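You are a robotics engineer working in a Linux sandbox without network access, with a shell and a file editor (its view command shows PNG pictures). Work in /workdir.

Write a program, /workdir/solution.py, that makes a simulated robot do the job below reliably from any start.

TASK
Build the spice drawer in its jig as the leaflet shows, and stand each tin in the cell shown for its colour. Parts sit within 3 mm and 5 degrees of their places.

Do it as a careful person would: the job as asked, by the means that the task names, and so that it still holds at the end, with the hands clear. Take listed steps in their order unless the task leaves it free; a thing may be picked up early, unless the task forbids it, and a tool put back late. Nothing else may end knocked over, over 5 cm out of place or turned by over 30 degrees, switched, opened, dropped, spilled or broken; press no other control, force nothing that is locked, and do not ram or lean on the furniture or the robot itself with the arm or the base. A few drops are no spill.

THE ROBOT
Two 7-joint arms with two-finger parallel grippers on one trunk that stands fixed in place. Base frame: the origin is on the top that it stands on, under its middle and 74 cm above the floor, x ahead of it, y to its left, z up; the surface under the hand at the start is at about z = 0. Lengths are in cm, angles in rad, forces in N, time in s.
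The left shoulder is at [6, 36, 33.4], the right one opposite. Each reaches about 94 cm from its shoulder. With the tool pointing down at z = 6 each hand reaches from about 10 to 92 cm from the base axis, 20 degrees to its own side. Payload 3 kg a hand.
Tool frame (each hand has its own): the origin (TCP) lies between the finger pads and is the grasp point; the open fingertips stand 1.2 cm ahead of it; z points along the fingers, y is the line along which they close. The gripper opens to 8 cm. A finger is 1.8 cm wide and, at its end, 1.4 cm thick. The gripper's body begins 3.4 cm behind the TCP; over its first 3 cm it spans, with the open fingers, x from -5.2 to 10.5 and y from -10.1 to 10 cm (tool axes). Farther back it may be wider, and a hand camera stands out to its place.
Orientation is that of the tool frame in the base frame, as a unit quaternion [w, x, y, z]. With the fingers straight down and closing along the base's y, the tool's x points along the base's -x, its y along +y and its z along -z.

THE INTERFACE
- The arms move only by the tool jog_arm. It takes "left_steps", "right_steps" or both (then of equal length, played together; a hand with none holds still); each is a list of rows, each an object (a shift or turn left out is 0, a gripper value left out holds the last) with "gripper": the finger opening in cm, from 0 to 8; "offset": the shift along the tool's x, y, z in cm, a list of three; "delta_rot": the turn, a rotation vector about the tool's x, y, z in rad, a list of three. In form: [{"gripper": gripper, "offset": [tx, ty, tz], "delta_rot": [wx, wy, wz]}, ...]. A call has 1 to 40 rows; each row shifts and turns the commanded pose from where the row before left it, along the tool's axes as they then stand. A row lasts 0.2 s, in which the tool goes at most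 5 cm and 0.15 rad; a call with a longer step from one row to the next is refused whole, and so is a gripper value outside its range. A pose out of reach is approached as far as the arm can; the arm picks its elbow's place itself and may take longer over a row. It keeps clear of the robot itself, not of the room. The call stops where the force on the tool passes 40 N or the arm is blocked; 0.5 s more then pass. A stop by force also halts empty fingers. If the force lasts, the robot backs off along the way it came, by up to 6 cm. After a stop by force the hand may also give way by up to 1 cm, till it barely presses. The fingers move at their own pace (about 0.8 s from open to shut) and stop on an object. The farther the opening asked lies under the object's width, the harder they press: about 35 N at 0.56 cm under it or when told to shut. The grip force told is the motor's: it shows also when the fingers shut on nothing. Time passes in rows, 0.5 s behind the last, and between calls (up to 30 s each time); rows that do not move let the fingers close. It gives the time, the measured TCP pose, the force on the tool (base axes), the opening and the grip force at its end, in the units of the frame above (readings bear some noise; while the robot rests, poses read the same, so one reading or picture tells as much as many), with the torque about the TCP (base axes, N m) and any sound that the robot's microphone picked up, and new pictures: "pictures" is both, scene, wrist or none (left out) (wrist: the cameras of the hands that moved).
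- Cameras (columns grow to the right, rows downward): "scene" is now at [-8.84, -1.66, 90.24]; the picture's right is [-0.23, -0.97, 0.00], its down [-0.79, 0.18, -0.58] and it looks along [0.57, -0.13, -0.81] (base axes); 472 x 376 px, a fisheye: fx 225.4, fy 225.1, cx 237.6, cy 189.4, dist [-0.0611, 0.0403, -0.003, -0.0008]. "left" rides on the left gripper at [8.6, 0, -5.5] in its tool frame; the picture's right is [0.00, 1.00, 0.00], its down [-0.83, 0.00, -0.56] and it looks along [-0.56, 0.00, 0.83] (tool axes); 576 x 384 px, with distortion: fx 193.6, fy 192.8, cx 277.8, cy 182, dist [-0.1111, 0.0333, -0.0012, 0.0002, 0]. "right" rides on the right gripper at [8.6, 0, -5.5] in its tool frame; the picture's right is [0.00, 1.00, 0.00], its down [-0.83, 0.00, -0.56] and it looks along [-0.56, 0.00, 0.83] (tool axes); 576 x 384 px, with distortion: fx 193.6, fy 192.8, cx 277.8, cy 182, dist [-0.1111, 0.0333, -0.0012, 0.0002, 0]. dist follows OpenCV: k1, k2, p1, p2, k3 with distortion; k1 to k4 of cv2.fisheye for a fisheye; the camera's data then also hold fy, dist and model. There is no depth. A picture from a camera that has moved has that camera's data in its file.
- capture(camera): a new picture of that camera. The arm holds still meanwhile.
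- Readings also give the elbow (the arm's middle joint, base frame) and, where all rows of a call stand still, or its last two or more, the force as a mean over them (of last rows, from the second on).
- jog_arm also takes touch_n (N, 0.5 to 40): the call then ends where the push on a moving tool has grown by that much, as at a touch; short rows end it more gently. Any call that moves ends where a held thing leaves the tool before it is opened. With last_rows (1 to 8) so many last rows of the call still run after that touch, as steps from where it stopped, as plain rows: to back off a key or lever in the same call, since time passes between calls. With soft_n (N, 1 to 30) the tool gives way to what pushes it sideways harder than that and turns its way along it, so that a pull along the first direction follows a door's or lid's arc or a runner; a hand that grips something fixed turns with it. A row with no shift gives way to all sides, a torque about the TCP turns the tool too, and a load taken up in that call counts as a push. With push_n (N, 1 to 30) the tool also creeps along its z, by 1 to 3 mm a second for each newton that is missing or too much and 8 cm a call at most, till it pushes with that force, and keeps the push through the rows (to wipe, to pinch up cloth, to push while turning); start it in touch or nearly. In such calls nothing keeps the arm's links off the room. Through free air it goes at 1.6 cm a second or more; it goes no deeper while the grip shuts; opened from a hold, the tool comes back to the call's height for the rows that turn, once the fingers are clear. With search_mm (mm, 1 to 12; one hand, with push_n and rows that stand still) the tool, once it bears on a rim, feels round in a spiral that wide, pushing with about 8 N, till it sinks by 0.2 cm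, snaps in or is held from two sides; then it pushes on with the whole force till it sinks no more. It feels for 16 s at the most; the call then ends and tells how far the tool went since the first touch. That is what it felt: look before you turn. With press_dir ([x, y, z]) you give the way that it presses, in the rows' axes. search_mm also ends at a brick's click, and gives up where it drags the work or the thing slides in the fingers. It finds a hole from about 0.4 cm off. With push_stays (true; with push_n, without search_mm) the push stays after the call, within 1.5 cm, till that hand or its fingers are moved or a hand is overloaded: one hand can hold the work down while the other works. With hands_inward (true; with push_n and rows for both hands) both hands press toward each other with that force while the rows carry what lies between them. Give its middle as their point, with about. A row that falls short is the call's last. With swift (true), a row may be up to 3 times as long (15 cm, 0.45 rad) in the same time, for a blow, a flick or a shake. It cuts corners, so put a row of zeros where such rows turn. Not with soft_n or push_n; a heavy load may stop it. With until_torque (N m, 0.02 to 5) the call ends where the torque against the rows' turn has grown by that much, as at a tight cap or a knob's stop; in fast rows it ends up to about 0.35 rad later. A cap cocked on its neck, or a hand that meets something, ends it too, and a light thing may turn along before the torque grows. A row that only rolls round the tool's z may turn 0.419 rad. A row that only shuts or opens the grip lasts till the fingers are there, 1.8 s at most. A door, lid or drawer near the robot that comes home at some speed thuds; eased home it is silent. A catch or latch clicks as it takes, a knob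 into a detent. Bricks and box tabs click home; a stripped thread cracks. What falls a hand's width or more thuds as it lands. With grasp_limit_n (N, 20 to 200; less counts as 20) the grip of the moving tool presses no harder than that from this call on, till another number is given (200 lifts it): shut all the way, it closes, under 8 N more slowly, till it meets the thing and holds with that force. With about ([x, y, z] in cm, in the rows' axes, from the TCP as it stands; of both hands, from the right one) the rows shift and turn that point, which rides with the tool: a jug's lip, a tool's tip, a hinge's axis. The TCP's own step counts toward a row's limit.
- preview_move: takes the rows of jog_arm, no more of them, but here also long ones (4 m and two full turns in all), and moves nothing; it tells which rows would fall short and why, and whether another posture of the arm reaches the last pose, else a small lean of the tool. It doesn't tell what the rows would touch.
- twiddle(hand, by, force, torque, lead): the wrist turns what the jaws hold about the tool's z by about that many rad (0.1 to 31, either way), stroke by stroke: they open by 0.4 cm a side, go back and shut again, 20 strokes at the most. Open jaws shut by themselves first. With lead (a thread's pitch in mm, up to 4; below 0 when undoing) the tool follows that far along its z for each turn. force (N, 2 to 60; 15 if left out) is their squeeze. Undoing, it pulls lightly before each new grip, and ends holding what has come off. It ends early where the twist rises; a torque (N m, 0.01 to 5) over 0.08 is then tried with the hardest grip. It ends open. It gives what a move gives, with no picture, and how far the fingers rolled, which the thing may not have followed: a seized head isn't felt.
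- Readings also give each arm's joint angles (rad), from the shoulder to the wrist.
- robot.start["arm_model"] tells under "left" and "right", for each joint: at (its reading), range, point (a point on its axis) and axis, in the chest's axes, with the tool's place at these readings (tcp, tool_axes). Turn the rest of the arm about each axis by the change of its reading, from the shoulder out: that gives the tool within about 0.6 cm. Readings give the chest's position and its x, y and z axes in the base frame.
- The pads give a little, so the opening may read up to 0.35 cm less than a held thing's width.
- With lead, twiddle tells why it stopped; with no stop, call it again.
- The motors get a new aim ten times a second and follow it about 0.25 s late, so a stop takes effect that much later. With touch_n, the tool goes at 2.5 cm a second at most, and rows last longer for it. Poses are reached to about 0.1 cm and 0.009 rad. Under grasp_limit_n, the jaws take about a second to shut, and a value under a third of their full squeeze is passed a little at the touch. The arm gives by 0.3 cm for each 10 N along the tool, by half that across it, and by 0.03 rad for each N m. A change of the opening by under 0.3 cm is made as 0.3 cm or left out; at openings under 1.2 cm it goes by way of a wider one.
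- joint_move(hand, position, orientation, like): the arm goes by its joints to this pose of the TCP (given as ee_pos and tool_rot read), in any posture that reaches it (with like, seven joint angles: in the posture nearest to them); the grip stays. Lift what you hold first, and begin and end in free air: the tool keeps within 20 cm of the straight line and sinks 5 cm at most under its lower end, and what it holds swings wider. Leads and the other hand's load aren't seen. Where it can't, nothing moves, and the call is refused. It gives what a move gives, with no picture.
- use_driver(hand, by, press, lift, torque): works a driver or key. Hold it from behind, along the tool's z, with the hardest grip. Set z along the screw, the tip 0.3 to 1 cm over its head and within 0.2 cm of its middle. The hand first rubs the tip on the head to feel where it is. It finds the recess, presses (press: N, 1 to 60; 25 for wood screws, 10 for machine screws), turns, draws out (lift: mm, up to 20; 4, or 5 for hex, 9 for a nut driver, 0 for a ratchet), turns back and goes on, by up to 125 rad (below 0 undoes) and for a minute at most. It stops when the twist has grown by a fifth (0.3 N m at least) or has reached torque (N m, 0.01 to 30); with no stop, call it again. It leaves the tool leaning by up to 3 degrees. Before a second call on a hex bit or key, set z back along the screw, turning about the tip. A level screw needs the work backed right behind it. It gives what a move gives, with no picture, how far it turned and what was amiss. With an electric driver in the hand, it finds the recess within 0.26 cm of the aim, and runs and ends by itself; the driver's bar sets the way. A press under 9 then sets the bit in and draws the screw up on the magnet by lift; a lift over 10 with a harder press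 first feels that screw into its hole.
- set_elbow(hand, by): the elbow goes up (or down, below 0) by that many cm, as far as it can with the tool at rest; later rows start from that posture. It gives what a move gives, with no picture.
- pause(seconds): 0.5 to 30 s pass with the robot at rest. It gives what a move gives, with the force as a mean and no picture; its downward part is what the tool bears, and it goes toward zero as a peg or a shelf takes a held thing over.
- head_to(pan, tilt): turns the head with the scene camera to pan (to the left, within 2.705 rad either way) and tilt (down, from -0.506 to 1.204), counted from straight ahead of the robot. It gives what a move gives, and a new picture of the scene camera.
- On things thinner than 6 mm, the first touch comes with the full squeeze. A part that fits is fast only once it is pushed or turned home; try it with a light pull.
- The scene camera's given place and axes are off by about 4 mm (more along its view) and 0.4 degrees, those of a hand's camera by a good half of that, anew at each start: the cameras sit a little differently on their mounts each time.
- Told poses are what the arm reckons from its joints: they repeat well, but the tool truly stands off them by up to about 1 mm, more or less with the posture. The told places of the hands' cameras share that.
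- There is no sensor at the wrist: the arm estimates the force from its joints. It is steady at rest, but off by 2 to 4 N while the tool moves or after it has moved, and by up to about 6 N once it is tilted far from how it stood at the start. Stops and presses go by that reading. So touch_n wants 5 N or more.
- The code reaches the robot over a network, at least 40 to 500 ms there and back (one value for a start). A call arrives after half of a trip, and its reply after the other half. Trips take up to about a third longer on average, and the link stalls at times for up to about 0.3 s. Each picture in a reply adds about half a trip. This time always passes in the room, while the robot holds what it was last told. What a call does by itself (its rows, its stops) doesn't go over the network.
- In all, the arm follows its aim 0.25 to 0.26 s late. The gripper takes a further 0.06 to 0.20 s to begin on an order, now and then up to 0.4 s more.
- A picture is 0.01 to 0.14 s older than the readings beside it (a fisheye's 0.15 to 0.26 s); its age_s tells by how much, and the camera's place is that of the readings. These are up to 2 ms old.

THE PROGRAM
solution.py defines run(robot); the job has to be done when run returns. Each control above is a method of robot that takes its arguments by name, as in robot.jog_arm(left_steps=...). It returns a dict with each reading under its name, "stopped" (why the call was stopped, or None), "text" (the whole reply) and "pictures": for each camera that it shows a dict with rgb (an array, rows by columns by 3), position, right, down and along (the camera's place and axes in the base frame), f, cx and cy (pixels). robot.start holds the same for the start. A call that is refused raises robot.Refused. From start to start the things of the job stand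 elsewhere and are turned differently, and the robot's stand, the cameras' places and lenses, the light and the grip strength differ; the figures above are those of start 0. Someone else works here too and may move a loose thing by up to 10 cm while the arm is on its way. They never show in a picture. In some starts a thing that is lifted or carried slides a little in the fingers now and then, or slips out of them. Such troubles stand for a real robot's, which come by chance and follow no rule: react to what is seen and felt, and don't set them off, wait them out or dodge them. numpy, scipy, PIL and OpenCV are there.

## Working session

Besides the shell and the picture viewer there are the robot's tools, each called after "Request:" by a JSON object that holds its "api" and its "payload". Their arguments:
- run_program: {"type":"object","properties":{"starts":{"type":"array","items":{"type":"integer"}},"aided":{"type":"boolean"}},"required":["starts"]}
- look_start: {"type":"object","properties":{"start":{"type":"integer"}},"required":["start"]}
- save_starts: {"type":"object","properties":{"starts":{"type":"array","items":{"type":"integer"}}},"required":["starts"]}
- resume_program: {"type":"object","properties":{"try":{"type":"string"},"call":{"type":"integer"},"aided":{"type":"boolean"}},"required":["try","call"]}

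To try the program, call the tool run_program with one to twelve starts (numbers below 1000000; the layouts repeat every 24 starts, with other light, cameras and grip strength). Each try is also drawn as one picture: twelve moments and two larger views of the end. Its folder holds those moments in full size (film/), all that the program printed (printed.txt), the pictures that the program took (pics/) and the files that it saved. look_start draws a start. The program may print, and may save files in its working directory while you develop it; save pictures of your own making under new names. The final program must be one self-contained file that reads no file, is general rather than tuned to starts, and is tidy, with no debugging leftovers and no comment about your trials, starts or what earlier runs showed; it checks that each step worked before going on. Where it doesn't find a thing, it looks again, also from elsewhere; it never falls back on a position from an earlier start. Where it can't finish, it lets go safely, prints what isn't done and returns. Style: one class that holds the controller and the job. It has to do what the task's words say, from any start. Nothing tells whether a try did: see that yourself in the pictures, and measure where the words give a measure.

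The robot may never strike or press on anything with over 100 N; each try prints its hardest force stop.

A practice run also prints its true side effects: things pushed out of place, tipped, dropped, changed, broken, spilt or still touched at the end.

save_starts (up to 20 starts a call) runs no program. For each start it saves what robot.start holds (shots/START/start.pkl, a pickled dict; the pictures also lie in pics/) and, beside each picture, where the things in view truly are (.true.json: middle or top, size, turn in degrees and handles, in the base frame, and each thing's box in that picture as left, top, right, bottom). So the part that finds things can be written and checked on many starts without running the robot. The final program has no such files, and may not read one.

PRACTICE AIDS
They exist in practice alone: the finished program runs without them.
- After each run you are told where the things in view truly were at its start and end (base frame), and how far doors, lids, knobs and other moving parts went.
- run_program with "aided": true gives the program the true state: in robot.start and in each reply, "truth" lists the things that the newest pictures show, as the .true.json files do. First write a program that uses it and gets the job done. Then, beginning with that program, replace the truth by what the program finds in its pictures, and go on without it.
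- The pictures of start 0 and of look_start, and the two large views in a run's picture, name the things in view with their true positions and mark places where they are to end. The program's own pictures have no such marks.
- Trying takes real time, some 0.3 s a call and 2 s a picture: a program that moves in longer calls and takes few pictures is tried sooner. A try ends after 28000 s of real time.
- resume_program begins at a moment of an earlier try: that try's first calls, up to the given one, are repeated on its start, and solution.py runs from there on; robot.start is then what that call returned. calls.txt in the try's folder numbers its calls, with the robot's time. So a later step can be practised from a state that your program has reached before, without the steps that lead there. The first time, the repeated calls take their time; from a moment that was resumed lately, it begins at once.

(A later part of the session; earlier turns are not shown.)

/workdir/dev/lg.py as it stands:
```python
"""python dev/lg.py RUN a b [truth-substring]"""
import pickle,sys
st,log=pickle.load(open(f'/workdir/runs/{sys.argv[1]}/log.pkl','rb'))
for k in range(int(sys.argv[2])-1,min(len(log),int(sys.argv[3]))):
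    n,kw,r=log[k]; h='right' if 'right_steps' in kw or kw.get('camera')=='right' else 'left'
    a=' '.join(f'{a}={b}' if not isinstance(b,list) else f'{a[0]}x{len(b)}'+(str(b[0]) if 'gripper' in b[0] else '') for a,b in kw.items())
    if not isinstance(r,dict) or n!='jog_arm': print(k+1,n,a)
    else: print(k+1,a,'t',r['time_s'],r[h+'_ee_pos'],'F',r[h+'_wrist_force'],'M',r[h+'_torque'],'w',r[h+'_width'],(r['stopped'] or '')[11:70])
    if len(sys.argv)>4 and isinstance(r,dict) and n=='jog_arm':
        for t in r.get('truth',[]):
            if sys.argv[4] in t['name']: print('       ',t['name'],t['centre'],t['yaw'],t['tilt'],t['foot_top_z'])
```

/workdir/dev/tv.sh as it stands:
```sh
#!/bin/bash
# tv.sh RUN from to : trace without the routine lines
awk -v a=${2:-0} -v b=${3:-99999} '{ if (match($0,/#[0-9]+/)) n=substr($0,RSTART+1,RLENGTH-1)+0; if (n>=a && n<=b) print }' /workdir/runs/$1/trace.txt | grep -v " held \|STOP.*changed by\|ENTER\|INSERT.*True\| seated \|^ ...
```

Request:
{"api": "run_program", "payload": {"starts": [62,68,69,70,71,72]}}

```text
start 62: the program ran to its end; ended at 1384 s after 796 calls; force stops 0; side effects: none; picture: runs/031_start62/film.png
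truly, at the start (base frame, cm): drawer side middle [37.1, 18.5, 3.2], turned 0.0 degrees; drawer side middle [37.1, 22.2, 3.2], turned 0.0 degrees; drawer back middle [37.5, 25.9, 3.2], turned 0.0 degrees; long divider middle [37.5, 29.6, 2.4], turned 0.0 degrees; long divider middle [37.5, 33.3, 2.4], turned 0.0 degrees; short divider middle [29.0, 37.0, 2.4], turned 0.0 degrees; short divider middle [29.0, 40.7, 2.4], turned 0.0 degrees; short divider middle [45.9, 37.0, 2.4], turned 0.0 degrees; short divider middle [45.9, 40.7, 2.4], turned 0.0 degrees; paprika tin middle [44.3, -50.6, 3.5], turned 136.0 degrees; sage tin middle [57.0, -29.0, 3.5], turned -116.0 degrees; turmeric tin middle [20.6, -41.0, 3.5], turned -89.0 degrees; pepper tin middle [35.2, -49.4, 3.5], turned -137.0 degrees; mace tin middle [35.4, -26.6, 3.5], turned -92.0 degrees; juniper tin middle [43.2, -29.1, 3.5], turned -40.0 degrees; salt tin middle [39.0, -38.7, 3.5], turned -51.0 degrees
truly, at the end (base frame, cm): drawer side middle [39.6, 12.3, 3.4], turned 0.0 degrees; drawer side middle [39.5, -18.3, 3.4], turned 0.0 degrees; drawer back middle [47.6, -3.1, 3.4], turned -90.0 degrees; long divider middle [41.2, -3.1, 2.6], turned -90.0 degrees; long divider middle [35.2, -3.0, 2.6], turned -90.0 degrees; short divider middle [40.7, -0.1, 2.6], turned 0.0 degrees; short divider middle [40.6, 5.9, 2.6], turned 0.0 degrees; short divider middle [40.7, -12.0, 2.6], turned 0.0 degrees; short divider middle [40.7, -6.0, 2.6], turned 0.0 degrees; paprika tin middle [44.2, 8.9, 4.3], turned -154.0 degrees; sage tin middle [44.2, 3.0, 4.3], turned -135.0 degrees; turmeric tin middle [44.2, -3.1, 4.3], turned -97.0 degrees; pepper tin middle [44.2, -9.1, 4.3], turned -80.0 degrees;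 mace tin middle [44.2, -15.1, 4.3], turned -82.0 degrees; juniper tin middle [38.2, 9.0, 4.3], turned -10.0 degrees; salt tin middle [38.2, 2.9, 4.3], turned 9.0 degrees
END|9|10|cpu 149||#149 rear long has slipped out of the|#204 rear long does not go into its s|#360 short 3 does not go into its slo|#605 tin 8 is not where it stood|#627 tin 8 has slipped out of the fin|#654 tin 8 lies on the table and may |#674 tin 8 is not between the fingers|#701 tin 8 lies on the table and may

start 68: the program ran to its end; ended at 1366 s after 817 calls; force stops 0; side effects: none; picture: runs/031_start68/film.png
truly, at the start (base frame, cm): drawer side middle [37.1, 28.5, 3.2], turned 0.0 degrees; drawer side middle [37.1, 32.2, 3.2], turned 0.0 degrees; drawer back middle [37.5, 35.9, 3.2], turned 0.0 degrees; long divider middle [37.5, 39.6, 2.4], turned 0.0 degrees; long divider middle [37.5, 43.3, 2.4], turned 0.0 degrees; short divider middle [29.0, 47.0, 2.4], turned 0.0 degrees; short divider middle [29.0, 50.7, 2.4], turned 0.0 degrees; short divider middle [45.9, 47.0, 2.4], turned 0.0 degrees; short divider middle [45.9, 50.7, 2.4], turned 0.0 degrees; paprika tin middle [9.6, -17.4, 3.5], turned 109.0 degrees; sage tin middle [37.0, -27.9, 3.5], turned -96.0 degrees; turmeric tin middle [27.3, -18.9, 3.5], turned -109.0 degrees; pepper tin middle [35.0, -16.2, 3.5], turned 92.0 degrees; mace tin middle [50.9, -25.0, 3.5], turned 64.0 degrees; juniper tin middle [42.7, -17.3, 3.5], turned 132.0 degrees; salt tin middle [17.6, -23.9, 3.5], turned -104.0 degrees
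truly, at the end (base frame, cm): drawer side middle [39.5, 22.3, 3.4], turned 0.0 degrees; drawer side middle [39.5, -8.3, 3.4], turned 0.0 degrees; drawer back middle [47.5, 7.0, 3.4], turned -90.0 degrees; long divider middle [41.2, 7.0, 2.6], turned -90.0 degrees; long divider middle [35.2, 7.0, 2.6], turned -90.0 degrees; short divider middle [40.6, 10.0, 2.6], turned 0.0 degrees; short divider middle [40.6, 16.0, 2.6], turned 0.0 degrees; short divider middle [40.6, -2.0, 2.6], turned 0.0 degrees; short divider middle [40.6, 4.0, 2.6], turned 0.0 degrees; paprika tin middle [44.0, 19.0, 4.3], turned 165.0 degrees; sage tin middle [44.1, 13.0, 4.3], turned -66.0 degrees; turmeric tin middle [44.1, 7.0, 4.3], turned -178.0 degrees; pepper tin middle [44.1, 1.1, 4.3], turned 112.0 degrees; mace tin middle [44.2, -4.9, 4.3], turned 94.0 degrees; juniper tin middle [38.1, 19.1, 4.3], turned 166.0 degrees; salt tin middle [38.1, 13.0, 4.3], turned 176.0 degrees
END|9|10|cpu 127||#65 left side has slipped out of the|#228 front long has slipped out of th|#371 short 3 has slipped out of the f|#486 tin 1 is not where it stood

start 69: the program ran to its end; ended at 1102 s after 717 calls; force stops 2, the hardest at 40 N; side effects: none; picture: runs/031_start69/film.png
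truly, at the start (base frame, cm): drawer side middle [37.1, 28.5, 3.2], turned 0.0 degrees; drawer side middle [37.1, 32.2, 3.2], turned 0.0 degrees; drawer back middle [37.5, 35.9, 3.2], turned 0.0 degrees; long divider middle [37.5, 39.6, 2.4], turned 0.0 degrees; long divider middle [37.5, 43.3, 2.4], turned 0.0 degrees; short divider middle [29.0, 47.0, 2.4], turned 0.0 degrees; short divider middle [29.0, 50.7, 2.4], turned 0.0 degrees; short divider middle [45.9, 47.0, 2.4], turned 0.0 degrees; short divider middle [45.9, 50.7, 2.4], turned 0.0 degrees; paprika tin middle [21.0, -34.4, 3.5], turned -82.0 degrees; sage tin middle [49.3, -25.8, 3.5], turned -26.0 degrees; turmeric tin middle [14.9, -2.9, 3.5], turned -167.0 degrees; pepper tin middle [34.2, -29.4, 3.5], turned 30.0 degrees; mace tin middle [39.6, -21.3, 3.5], turned -121.0 degrees; juniper tin middle [58.2, -28.1, 3.5], turned -109.0 degrees; salt tin middle [30.2, -15.0, 3.5], turned -162.0 degrees
truly, at the end (base frame, cm): drawer side middle [39.6, 22.2, 3.4], turned 0.0 degrees; drawer side middle [39.7, -8.4, 3.4], turned 0.0 degrees; drawer back middle [47.6, 6.9, 3.4], turned -90.0 degrees; long divider middle [41.3, 7.0, 2.6], turned -90.0 degrees; long divider middle [35.3, 7.0, 2.6], turned -90.0 degrees; short divider middle [40.7, 10.0, 2.6], turned 0.0 degrees; short divider middle [40.7, 15.9, 2.6], turned 0.0 degrees; short divider middle [40.8, -2.0, 2.6], turned 0.0 degrees; short divider middle [40.7, 3.9, 2.6], turned 0.0 degrees; paprika tin middle [44.3, 19.0, 4.3], turned 90.0 degrees; sage tin middle [44.3, 12.9, 4.3], turned 14.0 degrees; turmeric tin middle [44.4, 7.0, 4.3], turned 173.0 degrees; pepper tin middle [44.3, 1.1, 4.3], turned 60.0 degrees; mace tin middle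 [44.3, -4.9, 4.3], turned -111.0 degrees; juniper tin middle [38.3, 19.1, 4.3], turned 79.0 degrees; salt tin middle [38.3, 13.0, 4.3], turned -142.0 degrees
END|9|10|cpu 117||#135 back has slipped out of the fing|#305 short 2 does not go into its slo|#375 short 3 is not between the finge|#593 tin 6 has slipped out of the fin

start 70: the program ran to its end; ended at 880 s after 556 calls; force stops 0; side effects: none; picture: runs/031_start70/film.png
truly, at the start (base frame, cm): drawer side middle [37.1, 28.5, 3.2], turned 0.0 degrees; drawer side middle [37.1, 32.2, 3.2], turned 0.0 degrees; drawer back middle [37.5, 35.9, 3.2], turned 0.0 degrees; long divider middle [37.5, 39.6, 2.4], turned 0.0 degrees; long divider middle [37.5, 43.3, 2.4], turned 0.0 degrees; short divider middle [29.0, 47.0, 2.4], turned 0.0 degrees; short divider middle [29.0, 50.7, 2.4], turned 0.0 degrees; short divider middle [45.9, 47.0, 2.4], turned 0.0 degrees; short divider middle [45.9, 50.7, 2.4], turned 0.0 degrees; paprika tin middle [28.5, -21.1, 3.5], turned 135.0 degrees; sage tin middle [59.3, -29.1, 3.5], turned -12.0 degrees; turmeric tin middle [38.3, -28.0, 3.5], turned -87.0 degrees; pepper tin middle [19.2, 5.3, 3.5], turned 20.0 degrees; mace tin middle [44.8, -19.5, 3.5], turned 89.0 degrees; juniper tin middle [44.2, -40.0, 3.5], turned 8.0 degrees; salt tin middle [45.2, -27.6, 3.5], turned 71.0 degrees
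truly, at the end (base frame, cm): drawer side middle [39.7, 22.3, 3.4], turned 0.0 degrees; drawer side middle [39.7, -8.3, 3.4], turned 0.0 degrees; drawer back middle [47.7, 7.1, 3.4], turned -90.0 degrees; long divider middle [41.4, 7.1, 2.6], turned -90.0 degrees; long divider middle [35.4, 7.1, 2.6], turned -90.0 degrees; short divider middle [40.7, 10.0, 2.6], turned 0.0 degrees; short divider middle [40.7, 16.1, 2.6], turned 0.0 degrees; short divider middle [40.8, -1.9, 2.6], turned 0.0 degrees; short divider middle [40.8, 4.1, 2.6], turned 0.0 degrees; paprika tin middle [44.3, 19.1, 4.3], turned 85.0 degrees; sage tin middle [44.2, 13.1, 4.3], turned 28.0 degrees; turmeric tin middle [44.2, 7.0, 4.3], turned -46.0 degrees; pepper tin middle [44.3, 1.1, 4.3], turned -10.0 degrees; mace tin middle [44.3, -5.1, 4.3], turned 109.0 degrees; juniper tin middle [38.3, 19.1, 4.3], turned 78.0 degrees; salt tin middle [38.3, 13.1, 4.3], turned 121.0 degrees
END|9|10|cpu 86|

start 71: the program ran to its end; ended at 1254 s after 718 calls; force stops 1, the hardest at 40 N; side effects: none; picture: runs/031_start71/film.png
truly, at the start (base frame, cm): drawer side middle [37.1, 28.5, 3.2], turned 0.0 degrees; drawer side middle [37.1, 32.2, 3.2], turned 0.0 degrees; drawer back middle [37.5, 35.9, 3.2], turned 0.0 degrees; long divider middle [37.5, 39.6, 2.4], turned 0.0 degrees; long divider middle [37.5, 43.3, 2.4], turned 0.0 degrees; short divider middle [29.0, 47.0, 2.4], turned 0.0 degrees; short divider middle [29.0, 50.7, 2.4], turned 0.0 degrees; short divider middle [45.9, 47.0, 2.4], turned 0.0 degrees; short divider middle [45.9, 50.7, 2.4], turned 0.0 degrees; paprika tin middle [30.6, -19.1, 3.5], turned 11.0 degrees; sage tin middle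 [43.3, -44.3, 3.5], turned 45.0 degrees; turmeric tin middle [14.8, -17.6, 3.5], turned 92.0 degrees; pepper tin middle [17.0, -26.0, 3.5], turned -171.0 degrees; mace tin middle [56.2, -36.6, 3.5], turned -53.0 degrees; juniper tin middle [46.6, -19.9, 3.5], turned 33.0 degrees; salt tin middle [16.6, 2.0, 3.5], turned -80.0 degrees
truly, at the end (base frame, cm): drawer side middle [39.6, 22.3, 3.4], turned 0.0 degrees; drawer side middle [39.5, -8.3, 3.4], turned 0.0 degrees; drawer back middle [47.5, 7.0, 3.4], turned -90.0 degrees; long divider middle [41.2, 7.0, 2.6], turned -90.0 degrees; long divider middle [35.2, 7.0, 2.6], turned -90.0 degrees; short divider middle [40.6, 10.0, 2.6], turned 0.0 degrees; short divider middle [40.7, 16.0, 2.6], turned 0.0 degrees; short divider middle [40.6, -2.0, 2.6], turned 0.0 degrees; short divider middle [40.6, 4.0, 2.6], turned 0.0 degrees; paprika tin middle [44.2, 19.1, 4.3], turned 51.0 degrees; sage tin middle [44.1, 13.0, 4.3], turned 106.0 degrees; turmeric tin middle [44.1, 6.9, 4.3], turned 94.0 degrees; pepper tin middle [44.2, 1.1, 4.3], turned -101.0 degrees; mace tin middle [44.3, -4.9, 4.3], turned -11.0 degrees; juniper tin middle [38.1, 19.1, 4.3], turned 73.0 degrees; salt tin middle [38.2, 13.0, 4.3], turned -90.0 degrees
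END|9|10|cpu 110||#227 short 1 does not go into its slo|#304 short 2 does not go into its slo|#418 short 4 has slipped out of the f

start 72: the program ran to its end; ended at 864 s after 550 calls; force stops 0; side effects: none; picture: runs/031_start72/film.png
truly, at the start (base frame, cm): drawer side middle [37.1, 38.5, 3.2], turned 0.0 degrees; drawer side middle [37.1, 42.2, 3.2], turned 0.0 degrees; drawer back middle [37.5, 45.9, 3.2], turned 0.0 degrees; long divider middle [37.5, 49.6, 2.4], turned 0.0 degrees; long divider middle [37.5, 53.3, 2.4], turned 0.0 degrees; short divider middle [29.0, 57.0, 2.4], turned 0.0 degrees; short divider middle [29.0, 60.7, 2.4], turned 0.0 degrees; short divider middle [45.9, 57.0, 2.4], turned 0.0 degrees; short divider middle [45.9, 60.7, 2.4], turned 0.0 degrees; paprika tin middle [32.3, -7.1, 3.5], turned -70.0 degrees; sage tin middle [9.0, -9.4, 3.5], turned 18.0 degrees; turmeric tin middle [13.5, 5.2, 3.5], turned 130.0 degrees; pepper tin middle [22.1, -30.0, 3.5], turned -4.0 degrees; mace tin middle [36.5, -25.0, 3.5], turned 91.0 degrees; juniper tin middle [37.3, -18.2, 3.5], turned 11.0 degrees; salt tin middle [16.0, 21.6, 3.5], turned 71.0 degrees
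truly, at the end (base frame, cm): drawer side middle [39.5, 32.3, 3.4], turned 0.0 degrees; drawer side middle [39.5, 1.7, 3.4], turned 0.0 degrees; drawer back middle [47.5, 16.9, 3.4], turned -90.0 degrees; long divider middle [41.1, 16.9, 2.6], turned -90.0 degrees; long divider middle [35.1, 16.9, 2.6], turned -90.0 degrees; short divider middle [40.6, 20.0, 2.6], turned 0.0 degrees; short divider middle [40.5, 25.9, 2.6], turned 0.0 degrees; short divider middle [40.6, 8.0, 2.6], turned 0.0 degrees; short divider middle [40.6, 14.0, 2.6], turned 0.0 degrees; paprika tin middle [44.2, 29.1, 4.3], turned -20.0 degrees; sage tin middle [44.3, 23.0, 4.3], turned 127.0 degrees; turmeric tin middle [44.2, 17.0, 4.3], turned 119.0 degrees; pepper tin middle [44.1, 11.0, 4.3], turned 165.0 degrees; mace tin middle [44.2, 5.1, 4.3], turned 139.0 degrees; juniper tin middle [38.1, 29.0, 4.3], turned 41.0 degrees; salt tin middle [38.1, 23.0, 4.3], turned 41.0 degrees
END|9|10|cpu 96||#403 tin 5 is not where it stood
```

View /workdir/runs/031_start62/film.png

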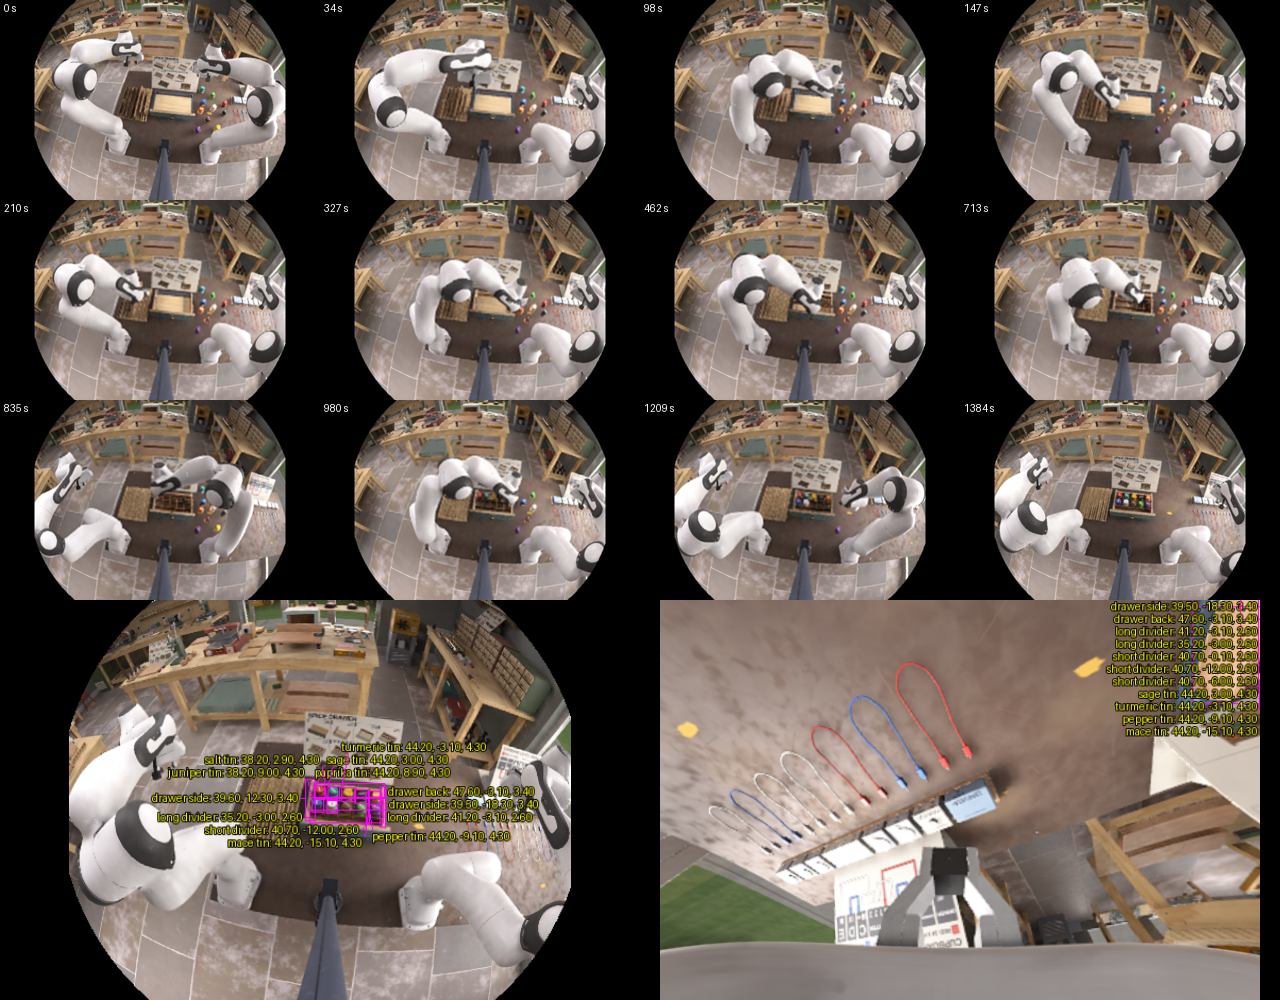

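```bash
cd /workdir && cp -r src tmp/src_ctx10 && dev/tv.sh 031_start62 600 720 200; ls runs/031_start62 runs/031_start62/film
```

```text
 #601 tin right [38.18 2.92 0.78] moved [-0. 0.02] merit 0.70 inJ [-0.02 -0.02] 
#604 PLAN tin8 [27.56 -32.6 0.] right [21.83 0.16 6.89 0.02 -0.55 0.] open 5.6 strain 0.15 1
#605 TROUBLE the tin8 is not where it stood merit 0.14
#618 MATCH tin8 [27.56 -32.6] merit 0.72 [33.06 -31.34 3.39] yaw 28 tilt 0 
#621 PLAN tin8 [33.06 -31.34 0.] right [27.47 0.17 6.81 0. -0.3 0.] open 5.6 strain 0.11 2
 #622 tin right [33.02 -31.36 -0.] moved [-0.04 -0.02] merit 0.55 inJ 
 #625 took right w 3.7 tool in thing [0.04 0. 6.85 -0. -284.16 -0.]
 #627 SOUND ['heard: thud']
#627 TROUBLE the tin8 has slipped out of the fingers merit 0.55
#640 MATCH tin8 [42.77 -29.74] merit 0.76 [42.87 -29.27 2.25] yaw -5 tilt 91 
#643 PLAN tin8 [39.48 -29.89 2.31] right [37.04 0.18 2.85 0. -0.02 0.17] open 6.4 strain 0.02 3
 #646 took right w 4.49 tool in thing [-0.58 0. 3.05 0. 157.08 0.]
 #649 over [41.78 -53.07 -0.06] [39.63 -0.44 9.31 0.44 0.01 0.]
#654 TROUBLE the tin8 lies on the table and may have rolled merit 0.42
#667 MATCH tin8 [38.78 -53.07] merit 0.82 [42.23 -52.57 2.25] yaw -0 tilt 90 
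#670 PLAN tin8 [38.78 -52.54 2.27] right [43.02 -0.4 2.23 0.39 -0.78 0.] open 5.6 strain 0.01 1
#674 TROUBLE the tin8 is not between the fingers merit 0.43
#687 MATCH tin8 [38.78 -52.54] merit 0.81 [40.19 -52.88 2.26] yaw 6 tilt 90 
#690 PLAN tin8 [36.76 -53.26 2.26] right [37.77 -0.47 2.86 0.58 -0. 0.] open 6.4 strain 0.00 2
 #693 took right w 4.52 tool in thing [-0.58 0. 2.99 0. 157.08 0.]
 #696 over [39.83 -31.06 -0.06] [34.14 0.14 9.32 -1.18 -0. 0.]
#701 TROUBLE the tin8 lies on the table and may have rolled merit 0.45
#714 MATCH tin8 [38.37 -28.44] merit 0.75 [39.98 -31.57 2.16] yaw -58 tilt 91 
#717 PLAN tin8 [38.22 -28.61 2.24] right [35.66 0.05 2.08 2.06 0.35 0.] open 5.6 strain 0.08 1
 #720 took right w 3.7 tool in thing [-0.03 0. 6.7 -0. -189.16 -0.]
runs/031_start62:
calls.txt
film
film.png
log.pkl
pics
printed.txt
solution.py
trace.txt

runs/031_start62/film:
00_0s.png
01_34s.png
02_98s.png
03_147s.png
04_210s.png
05_327s.png
06_462s.png
07_713s.png
08_835s.png
09_980s.png
10_1209s.png
11_1384s.png
```

```bash
cd /workdir && dev/tv.sh 031_start71 210 330 200; echo; dev/tv.sh 031_start69 290 380 200; cat src/c_kit.py
```

```text
 #218 slip True [-0.1 0. -0.02] tcp [42.66 -1.97 9.39] 
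 #227 INSERT short 1 (0, 0) False
#227 TROUBLE the short 1 does not go into its slots merit 0.00
 #235 PUT BACK [45.96 47.06 0.71] 
#257 == short 1 racked [45.9 47.08 0.7] [-0.01 0.07 -0.01 0.77 0. 0.06] share 0.71 
 #275 slip True [0. 0. 0.03] tcp [42.76 -1.96 4.75] 
#287 == short 2 racked [45.81 50.8 0.66] [0.05 -0. -0.01 0.14 0. 0.01] share 0.79 
 #297 slip True [-0.15 0. 0.01] tcp [42.52 3.94 9.24] 
 #299 slip True [-0.15 0. -0.01] tcp [42.55 3.96 8.06] 
 #304 INSERT short 2 (0, 0) False
#304 TROUBLE the short 2 does not go into its slots merit 0.00
 #311 PUT BACK [45.95 50.67 0.7] 

#294 == short 2 racked [45.99 50.63 0.63] [0.01 -0.02 0. 0.18 0. -0.1] share 0.96 
 #305 INSERT short 2 (0, 0) False
#305 TROUBLE the short 2 does not go into its slots merit 0.34
 #312 PUT BACK [45.97 50.55 0.62] 
#334 == short 2 racked [46.17 50.69 0.62] [-0.05 -0.02 0. 0.15 -0. -0.07] share 0.99 
#361 == short 3 racked [29.05 46.95 0.63] [-0. -0.02 -0. 0.18 -0. -0.15] share 0.93 
 #365 STOP stopped in row 3 (left hand): the force on the tool passed its limit at 40 N (the readings are from after the [35.02, 46.9, 3.58] [-1.6, 1.6, 0.5]
#371 == short 3 racked [29.82 46.95 0.63] [-0.01 -0.02 0. 0.28 -0. -0.04] share 0.82 
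#375 TROUBLE the short 3 is not between the fingers merit 0.34

# ---------------------------------------------------------------- the kit
# The jig's frame lies on the table under the middle of the drawer front's inner face, x towards the back.
# A board's frame lies in the middle of its lower edge, x along it.

STRAIGHT_IN = [(0, -0.25, 0), (0, -1.25, 0)]
ONE_END_FIRST = [(-0.25, 0.05, 0.012), (-0.25, -0.35, 0.025), (0.12, -0.35, 0.025), (0.12, -0.75, 0), (0, -1.25, 0)]


def mirrored(*boxes):
    return list(boxes) + [(x0, x1, -y1, -y0, z0, z1) for x0, x1, y0, y1, z0, z1 in boxes]


def notches(places, y0, y1, z0, z1, half=0.35):
    return [(x - half, x + half, y0, y1, z0, z1) for x in places]


def divider_shape(half, slots, chamfered, mouth):
    """A divider whose top is chamfered to that distance on both sides of some places."""
    return make_shape([(-half, half, -0.3, 0.3, 0, 3.6)], slots + notches(chamfered, -0.3, 0.3, 3.45, 3.6, mouth),
                      vague=notches(np.add.outer(chamfered, (-mouth, mouth)).ravel(), -1, 1, 3.4, 3.5, 0.05))


def side_shape(inner):
    return make_shape([(-9.6, 10.4, -0.6, 0.6, 0, 5.2), (-10.4, -9.6, -0.3, 0.3, 0, 5.2)],
                      notches((-4.3, 1.7, 8), 0, 0.6 * inner, 0, 5.2),
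                      vague=[(7.4, 8.6, -1, 1, -1, 6), (-11, -9.61, -1, 1, -1, 6)])


def joined(a, b):
    return Record(lines=np.r_[a.lines, b.lines + a.lines.max() + 1],
                  **{key: np.r_[getattr(a, key), getattr(b, key)] for key in ('blocks', 'points', 'axes')})


def make_board(name, shape, racked, place, yaw=0.0, grip=0.0, entries=((6.0, 0),), way_in=STRAIGHT_IN, drop=0.0, twin=None):
    """A board with its places in rack and drawer, and how it is handled.

    grip: where along it the fingers go. entries: the heights of its foot at which it meets slots, each with a shift
    along it that keeps its shoulder free. way_in: its shifts along and down, and its tilts, from just over a slot on.
    drop: how far over the floor the hand must leave it to stay off the drawer's front. twin: an axis about which it
    may be turned round."""
    low, high = shape.blocks[:, :, 0].min(0), shape.blocks[:, :, 1].max(0)
    middle = pose((0, 0, high[2] / 2))
    twins = [pose()] + ([middle @ pose(turn=np.pi * np.array(twin)) @ inverse(middle)] if twin else [])
    return Record(name=name, shape=shape, half=high[0], thick=high[1] - low[1], height=high[2], twins=twins,
                  racked=pose((*racked, RACK_FLOOR)), seated=pose((*place, FLOOR), (0, 0, yaw)),
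                  grip=grip, entries=entries, way_in=way_in, drop=drop,
                  lane=None, marks=None, tries=0, tried=[], frame=None, lost=None, steps=0, astray=False, done=False)


def make_boards():
    """The boards in the order of the leaflet."""
    side = dict(grip=-1.0, entries=((FRONT_TOP, 0.25), (3.7, -0.02)))
    across, short = dict(yaw=-np.pi / 2, way_in=ONE_END_FIRST), dict(grip=2.15, entries=((6.0, -0.1), (2.6, 0)))
    return [make_board('left side', LEFT_SIDE, (7.1, 21.5), (9.6, 15.3), **side),
            make_board('right side', RIGHT_SIDE, (7.1, 25.2), (9.6, -15.3), **side),
            make_board('back', BACK, (7.5, 28.9), (17.6, 0), twin=(0, 1, 0), **across),
            make_board('rear long divider', LONG, (7.5, 32.6), (11.3, 0), twin=(0, 0, 1), **across),
            make_board('front long divider', LONG, (7.5, 36.3), (5.3, 0), twin=(0, 0, 1), drop=1.3, **across)] + [
        make_board(f'short divider {k + 1}', SHORT, racked, (10.65, 6 * k - 9), **short)
        for k, racked in enumerate([(15.9, 40), (15.9, 43.7), (-1, 40), (-1, 43.7)])]


FLOOR, RACK_FLOOR, FRONT_TOP = 0.8, 0.6, 8.2
SLOTS = (-9, -3, 3, 9)
DRAWER = joined(make_shape([(0, 18.25, -15.9, 15.9, 0, FLOOR), (-1.6, 0, -17.5, 17.5, 0, FRONT_TOP)],
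                           mirrored((-0.83, 0, 14.95, 15.65, FLOOR, FRONT_TOP))),
                make_shape([(-2.07, -1.6, -17.5, 17.5, 0, FRONT_TOP)]))
RACK = make_shape([(-8.4, 23.2, y, y + 0.8, 0, 1.8) for k, half in enumerate([0.7] * 3 + [0.4] * 4)
                   for y in 21.5 + 3.7 * k + np.array([half, -half - 0.8])] + [(-8.4, 23.2, 20, 44.9, 0, RACK_FLOOR)],
                  vague=[(-9, 24, 19, 46, -1, 1.7)], spacing=0.7)
FITTINGS = make_shape([(-5.5, -2.07, -2, 2, 2, 6)] + mirrored((18.1, 21.5, 13.6, 17.2, 0, 3.6)), spacing=50)
FRONT = make_shape([(-1.62, 0.02, -17.52, 17.52, FLOOR, FRONT_TOP + 0.02)], spacing=50)
TRUNK = make_shape([(-7.5, 7.5, -7.5, 7.5, 0, 4), (-7, 4, -4, 4, 0, 22)] + mirrored((-1, 13, 29, 43, 0, 22)), spacing=50)
LEFT_SIDE, RIGHT_SIDE = side_shape(-1), side_shape(1)
BACK = make_shape([(-14.7, 14.7, -0.6, 0.6, 0, 5.2), (-15.25, 15.25, -0.3, 0.3, 0, 5.2)],
                  notches(SLOTS, -0.6, -0.05, 0, 5.2),
                  vague=[(14.6, 16, -1, 1, -1, 6), (-16, -14.6, -1, 1, -1, 6)])
LONG = divider_shape(15.23, notches(SLOTS, -0.3, 0.3, 1.77, 3.6), SLOTS, 0.5)
SHORT = divider_shape(6.7, notches((-5.35, 0.65), -0.3, 0.3, 0, 1.83), (-6.7, 6.7), 0.15)


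def gripper_shape(opening):
    """What of the hand shows in its own camera, a little enlarged, in the tool's frame."""
    half = opening / 2
    return make_shape([(-3.4, 3.4, -10.2, 10.2, -9, -3.3)] + mirrored(
        (-1.1, 1.1, half - 0.02, half + 1.6, -1.2, 1.4), (-1.25, 1.25, half + 0.2, half + 2.3, -2.2, -1.2),
        (-1.25, 1.25, half + 0.2, half + 2.9, -3.3, -2.2)), spacing=50)


def colour_steps(view, points):
    """The colour steps along rows of points in the tool's frame, each scaled to under 1."""
    image = np.log(cv2.GaussianBlur(view.rgb, (0, 0), 0.8) + 12)
    steps = 30 * np.diff(sample(image, project(view, carry(world(view.tool), points))), axis=-2)
    return steps / (np.linalg.norm(steps, axis=-1, keepdims=True) + 1)


def top_marks(board, view):
    """How the top of a held board shows in the hand's camera, along two rows."""
    ends = carry(relative(board.frame), grid((-board.half - 0.15, board.half + 0.15), [0], [board.height]))
    eye, top = relative(view.camera)[:3, 3], ends[:, 2].mean()
    xs = eye[0] - (top - eye[2]) * np.tan(np.arange(-0.15, 1.27, 0.005))
    xs = xs[(xs > ends[:, 0].min()) & (xs < ends[:, 0].max())]
    points = np.array([grid(xs, [side * board.thick], [top]) for side in (-0.3, 0.3)])
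    return Record(points=points, steps=colour_steps(view, points), slid=0.0)


def slip_of(marks, view):
    """How a board has moved in the fingers since its marks were noted: along, down, and in tilt."""
    slips = grid(span(0.5, 0.05), span(0.7, 0.1) + 0.4, span(0.24, 0.01))
    x, y, z = np.moveaxis(marks.points, -1, 0)
    scores = -0.03 * np.log1p(((slips / (0.1, 0.05, 0.02)) ** 2).sum(1))
    for part in np.array_split(np.arange(len(slips)), 20):
        along, down, tilt = slips[part].T[:, :, None, None]
        c, s = np.cos(tilt), np.sin(tilt)
        steps = colour_steps(view, np.stack([along + c * x + s * z, y + 0 * c, down + c * z - s * x], -1))
        scores[part] += (steps * marks.steps).sum(-1).clip(0).sum((1, 2)) / (marks.steps ** 2).sum()
    return slips[scores.argmax()]
```

```bash
cd /workdir && sed -n '/== short 1/,/PUT BACK/p' runs/031_start71/trace.txt | head -40 | cut -c1-220; echo; python dev/lg.py 031_start71 214 228 | cut -c1-260; echo; python dev/lg.py 031_start69 360 376 | cut -c1-260
```

```text
214 preview_move lx20
215 lx20 t 371.7 [42.76, -2.12, 10.25] F [-0.9, 1.4, -0.6] M [-0.2, 0.17, -0.04] w 0.53 
216 capture camera=left
217 lx5 t 374.8 [42.66, -1.97, 9.39] F [-1.5, -0.4, 0.3] M [0.09, -0.03, -0.1] w 0.53 
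218 capture camera=left
219 lx6 t 378.4 [42.64, -1.98, 9.5] F [-1.3, -0.9, -0.7] M [0.13, 0.08, -0.04] w 0.53 
220 capture camera=left
221 lx10 touch_n=15 t 382.9 [42.62, -2.0, 8.19] F [-0.1, 0.6, -0.7] M [0.02, 0.13, 0.11] w 0.53 
222 capture camera=left
223 lx11 touch_n=12 t 387.1 [42.64, -1.96, 6.08] F [-1.0, -0.1, -0.7] M [0.03, -0.09, 0.04] w 0.53 
224 capture camera=left
225 lx5 t 390.2 [42.73, -1.97, 6.05] F [-0.5, 0.2, -0.2] M [-0.06, 0.11, -0.09] w 0.53 
226 capture camera=left
227 lx10 touch_n=15 t 394.6 [42.77, -1.99, 5.55] F [-1.4, 0.5, -0.9] M [0.07, -0.1, -0.04] w 0.53 row 10 (left hand): the force on the tool changed by as muc
228 lx22 t 399.7 [42.75, -1.99, 14.02] F [-0.9, 0.8, -1.1] M [-0.01, 0.16, -0.22] w 0.53 

360 lx20 t 574.0 [34.29, 46.78, 8.01] F [-2.4, 1.6, 0.6] M [-0.26, -0.14, 0.06] w 1.98 
361 capture camera=left
362 lx1 t 575.4 [34.34, 46.9, 5.91] F [-0.2, 0.9, 2.0] M [-0.21, -0.08, 0.16] w 1.98 
363 lx5 touch_n=10 t 576.9 [34.3, 46.95, 3.57] F [0.0, -0.4, -0.1] M [-0.02, 0.24, 0.37] w 1.98 
364 lx1{'gripper': 0.0} t 578.1 [34.3, 46.95, 3.58] F [1.2, 0.3, -0.4] M [-0.1, 0.26, 0.19] w 0.58 
365 lx9 touch_n=15 t 579.2 [35.02, 46.9, 3.58] F [-1.6, 1.6, 0.5] M [-0.38, -0.04, 0.22] w 0.58 row 3 (left hand): the force on the tool passed its limit a
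366 lx1{'gripper': 2.0} t 580.2 [35.02, 46.9, 3.57] F [-1.3, 2.0, -1.2] M [-0.37, -0.05, 0.22] w 1.95 
367 lx3 t 581.4 [35.05, 46.93, 7.59] F [0.2, 0.3, -2.1] M [-0.18, 0.17, 0.07] w 1.95 
368 lx1{'gripper': 2.0} t 582.1 [35.08, 46.91, 7.59] F [0.3, 0.2, -1.7] M [-0.16, 0.18, 0.07] w 1.95 
369 preview_move lx6
370 lx6 t 584.5 [31.88, 46.91, 8.21] F [-0.9, 0.7, 0.7] M [-0.19, -0.02, 0.14] w 1.95 
371 capture camera=left
372 lx1 t 585.4 [31.92, 46.9, 8.21] F [-0.5, 0.3, 1.0] M [-0.1, 0.06, 0.14] w 1.95 
373 lx10 touch_n=10 t 586.1 [31.92, 46.88, 8.06] F [-0.4, 0.6, 1.1] M [-0.08, 0.08, 0.18] w 1.95 
374 lx1{'gripper': 1.95} t 586.9 [31.92, 46.88, 8.06] F [-0.4, 0.4, 1.0] M [-0.08, 0.08, 0.17] w 1.95 
375 lx3 t 587.6 [31.92, 46.89, 8.06] F [-0.4, 0.5, 0.9] M [-0.09, 0.09, 0.16] w 1.95 
376 lx1{'gripper': 0.0} t 588.6 [31.92, 46.89, 8.06] F [-0.5, 0.5, 1.0] M [-0.09, 0.06, 0.17] w 0.0 
```

```bash
cd /workdir && grep -h -B4 'INSERT short.*False' runs/029_*/trace.txt runs/030_*/trace.txt runs/031_*/trace.txt | cut -c1-200; grep -h 'INSERT short' runs/029_*/trace.txt runs/030_*/trace.txt runs/031_*/trace.txt | awk '{print $4, $NF}' | sort | uniq -c
```

```text
  #367 held 1 [ 0.   -0.02  0.  ] mnt [ 0.1  0.  -0. ] jig [ 0.05  0.09  0.05  0.24  0.11 -0.02] sh 0.00 tcp [34.87 46.94  3.76]
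  #371 held 1 [0.01 0.01 0.  ] mnt [ 0.11 -0.01  0.  ] jig [ 0.07  0.13  0.01  0.06  0.18 -0.2 ] sh 0.96 tcp [42.63  9.95 10.14] miss [-0.12 -0.02  6.3   0.37  0.07 -0.31]
     #373 slip False [-0.15  0.2   0.24] tcp [42.62  9.97  9.32] !!
  #373 ENTER short divider 3 6.0 [-0.1  0. ] False [0.1, 0.3, 1.2]
  #373 INSERT short divider 3 (0, 0) False
--
     #492 slip True [-0.1   0.    0.06] tcp [37.81 15.95  5.94] 
  #492 held 2 [-0.03 -0.04 -0.02] mnt [ 0.02  0.   -0.  ] jig [ 0.03 -0.01 -0.    0.14  0.03 -0.22] sh 0.94 tcp [37.81 15.95  5.94] miss [ 0.06 -0.02  2.16  0.35  0.6   0.42]
     #494 slip False [-0.35  0.1   0.24] tcp [37.78 15.95  4.69] !!
  #494 ENTER short divider 4 2.6 [0 0] False [-1.4, 1.0, 0.4]
  #494 INSERT short divider 4 (0, 0) False
--
  #266 held 1 [-0.06 -0.04 -0.01] mnt [-0.1   0.01 -0.  ] jig [-0.07 -0.04  0.01  0.1   0.19 -0.05] sh 0.00 tcp [37.08 36.97  3.66]
  #270 held 1 [-0.05 -0.03 -0.01] mnt [-0.08  0.01 -0.  ] jig [-0.07 -0.02 -0.01 -0.05  0.16 -0.22] sh 0.95 tcp [42.52 -0.06 10.22] miss [-0.2  -0.07  6.4  -0.27  0.23 -0.41]
     #272 slip False [-0.1  -0.2   0.24] tcp [42.63  0.04  9.42] !!
  #272 ENTER short divider 3 6.0 [-0.1  0. ] False [1.9, -1.5, 0.7]
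  #272 INSERT short divider 3 (0, 0) False
--
  #367 held 1 [ 0.04  0.   -0.  ] mnt [ 0.06 -0.   -0.01] jig [ 0.03  0.07 -0.02  0.15  0.   -0.4 ] sh 0.88 tcp [37.64 -0.05  5.78] miss [-0.12 -0.    2.08  0.13  0.66 -0.22]
  #369 held 2 [ 0.04 -0.01 -0.01] mnt [ 0.06 -0.   -0.01] jig [ 0.03  0.07 -0.03  0.2   0.06 -0.41] sh 0.90 tcp [37.72 -0.    5.89] miss [-0.02  0.02  2.18 -0.22 -0.17 -0.3 ]
  #370 STOP stopped in row 11 (left hand): the force on the tool changed by as much as was asked; the commanded pose now l [37.71, -0.06, 5.26] [0.4, -0.6, 0.1]
  #370 ENTER short divider 3 2.6 [0 0] False [0.4, -0.6, 0.1]
  #370 INSERT short divider 3 (0, 0) False
--
#237 == short divider 2 racked [45.81 50.71  0.66] [ 0.01 -0.01 -0.01  0.24  0.    0.03] share 0.88 
  #241 held 1 [0.04 0.02 0.01] mnt [ 0.11 -0.01 -0.  ] jig [ 0.02  0.12  0.01  0.18  0.08 -0.1 ] sh 0.00 tcp [47.91 50.68  3.65]
     #245 slip False [-0.1  -0.1   0.24] tcp [42.59  3.98 10.01] !!
  #245 ENTER short divider 2 6.0 [-0.1  0. ] False [1.2, 0.2, 0.9]
  #245 INSERT short divider 2 (0, 0) False
--
  #279 held 1 [ 0.01 -0.01  0.  ] mnt [ 0.12 -0.   -0.  ] jig [ 0.02  0.12  0.01  0.18  0.08 -0.1 ] sh 0.00 tcp [47.93 50.67  3.73]
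  #283 held 1 [0.02 0.01 0.  ] mnt [ 0.11 -0.01  0.  ] jig [ 0.02  0.13  0.01  0.13  0.13 -0.32] sh 0.89 tcp [42.77  4.05 10.37] miss [ 0.08  0.06  6.49 -0.14 -0.11  0.23]
     #285 slip False [-0.2  -0.2   0.24] tcp [42.56  4.    9.41] !!
  #285 ENTER short divider 2 6.0 [-0.1  0. ] False [1.6, 0.9, 1.6]
  #285 INSERT short divider 2 (0, 0) False
--
  #356 held 3 [ 0.04 -0.11 -0.03] mnt [ 0.02  0.   -0.01] jig [-0.05 -0.02  0.02  0.    0.18  0.01] sh 0.91 tcp [42.62 -0.14  9.39] miss [-0.17 -0.04  5.53 -0.05 -0.09 -0.38]
  #358 ENTER short divider 3 6.0 [-0.1  0. ] True [-0.4, 0.6, 2.7]
     #360 slip False [-0.15 -0.3  -0.02] tcp [42.65 -0.09  6.  ] !!
  #360 ENTER short divider 3 2.6 [0 0] False [-0.9, -0.2, 2.1]
  #360 INSERT short divider 3 (0, 0) False
--
  #302 held 1 [-0.1   0.01 -0.01] mnt [0.08 0.   0.01] jig [ 0.06 -0.    0.02  0.1   0.16 -0.01] sh 0.91 tcp [42.74  4.   10.11] miss [-0.18  0.18  6.27  0.13 -0.84 -0.2 ]
  #304 held 2 [-0.1   0.03 -0.  ] mnt [ 0.08 -0.    0.01] jig [0.08 0.   0.01 0.08 0.15 0.02] sh 0.92 tcp [42.9   3.8   9.37] miss [-0.06 -0.05  5.56  0.08  0.11 -0.15]
  #305 STOP stopped in row 11 (left hand): the force on the tool changed by as much as was asked; the commanded pose now l [42.86, 3.78, 8.61] [-1.2, -0.7, 2.8]
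  #305 ENTER short divider 2 6.0 [-0.1  0. ] False [-1.2, -0.7, 2.8]
  #305 INSERT short divider 2 (0, 0) False
--
  #224 held 1 [ 0.01 -0.04 -0.02] mnt [ 0.15  0.   -0.01] jig [ 0.02  0.14 -0.01  0.28  0.09  0.24] sh 0.89 tcp [42.64 -1.96  6.08] miss [-0.11  0.01  2.2   0.28 -0.09 -0.08]
  #226 held 2 [ 0.01 -0.07 -0.04] mnt [ 0.15  0.01 -0.01] jig [ 0.02  0.13 -0.    0.3   0.07  0.25] sh 0.89 tcp [42.73 -1.97  6.05] miss [-0.02 -0.05  2.15 -0.52 -0.49  0.01]
  #227 STOP stopped in row 10 (left hand): the force on the tool changed by as much as was asked; the commanded pose now l [42.77, -1.99, 5.55] [-1.4, 0.5, -0.9]
  #227 ENTER short divider 1 2.6 [0 0] False [-1.4, 0.5, -0.9]
  #227 INSERT short divider 1 (0, 0) False
--
  #301 held 1 [0.05 0.03 0.  ] mnt [ 0.15 -0.   -0.  ] jig [-0.01  0.14 -0.01  0.23  0.08 -0.35] sh 0.88 tcp [42.53  3.99  5.82] miss [-0.11  0.02  2.1   0.07 -0.04  0.08]
  #303 held 2 [ 0.05  0.03 -0.  ] mnt [ 0.16 -0.01  0.  ] jig [-0.    0.13  0.    0.28  0.15 -0.34] sh 0.90 tcp [42.57  3.94  5.82] miss [-0.06 -0.01  2.1  -0.   -0.08 -0.6 ]
  #304 STOP stopped in row 10 (left hand): the force on the tool changed by as much as was asked; the commanded pose now l [42.75, 3.93, 5.3] [0.1, 1.2, -0.2]
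  #304 ENTER short divider 2 2.6 [0 0] False [0.1, 1.2, -0.2]
  #304 INSERT short divider 2 (0, 0) False
     10 divider False
    119 divider True
```

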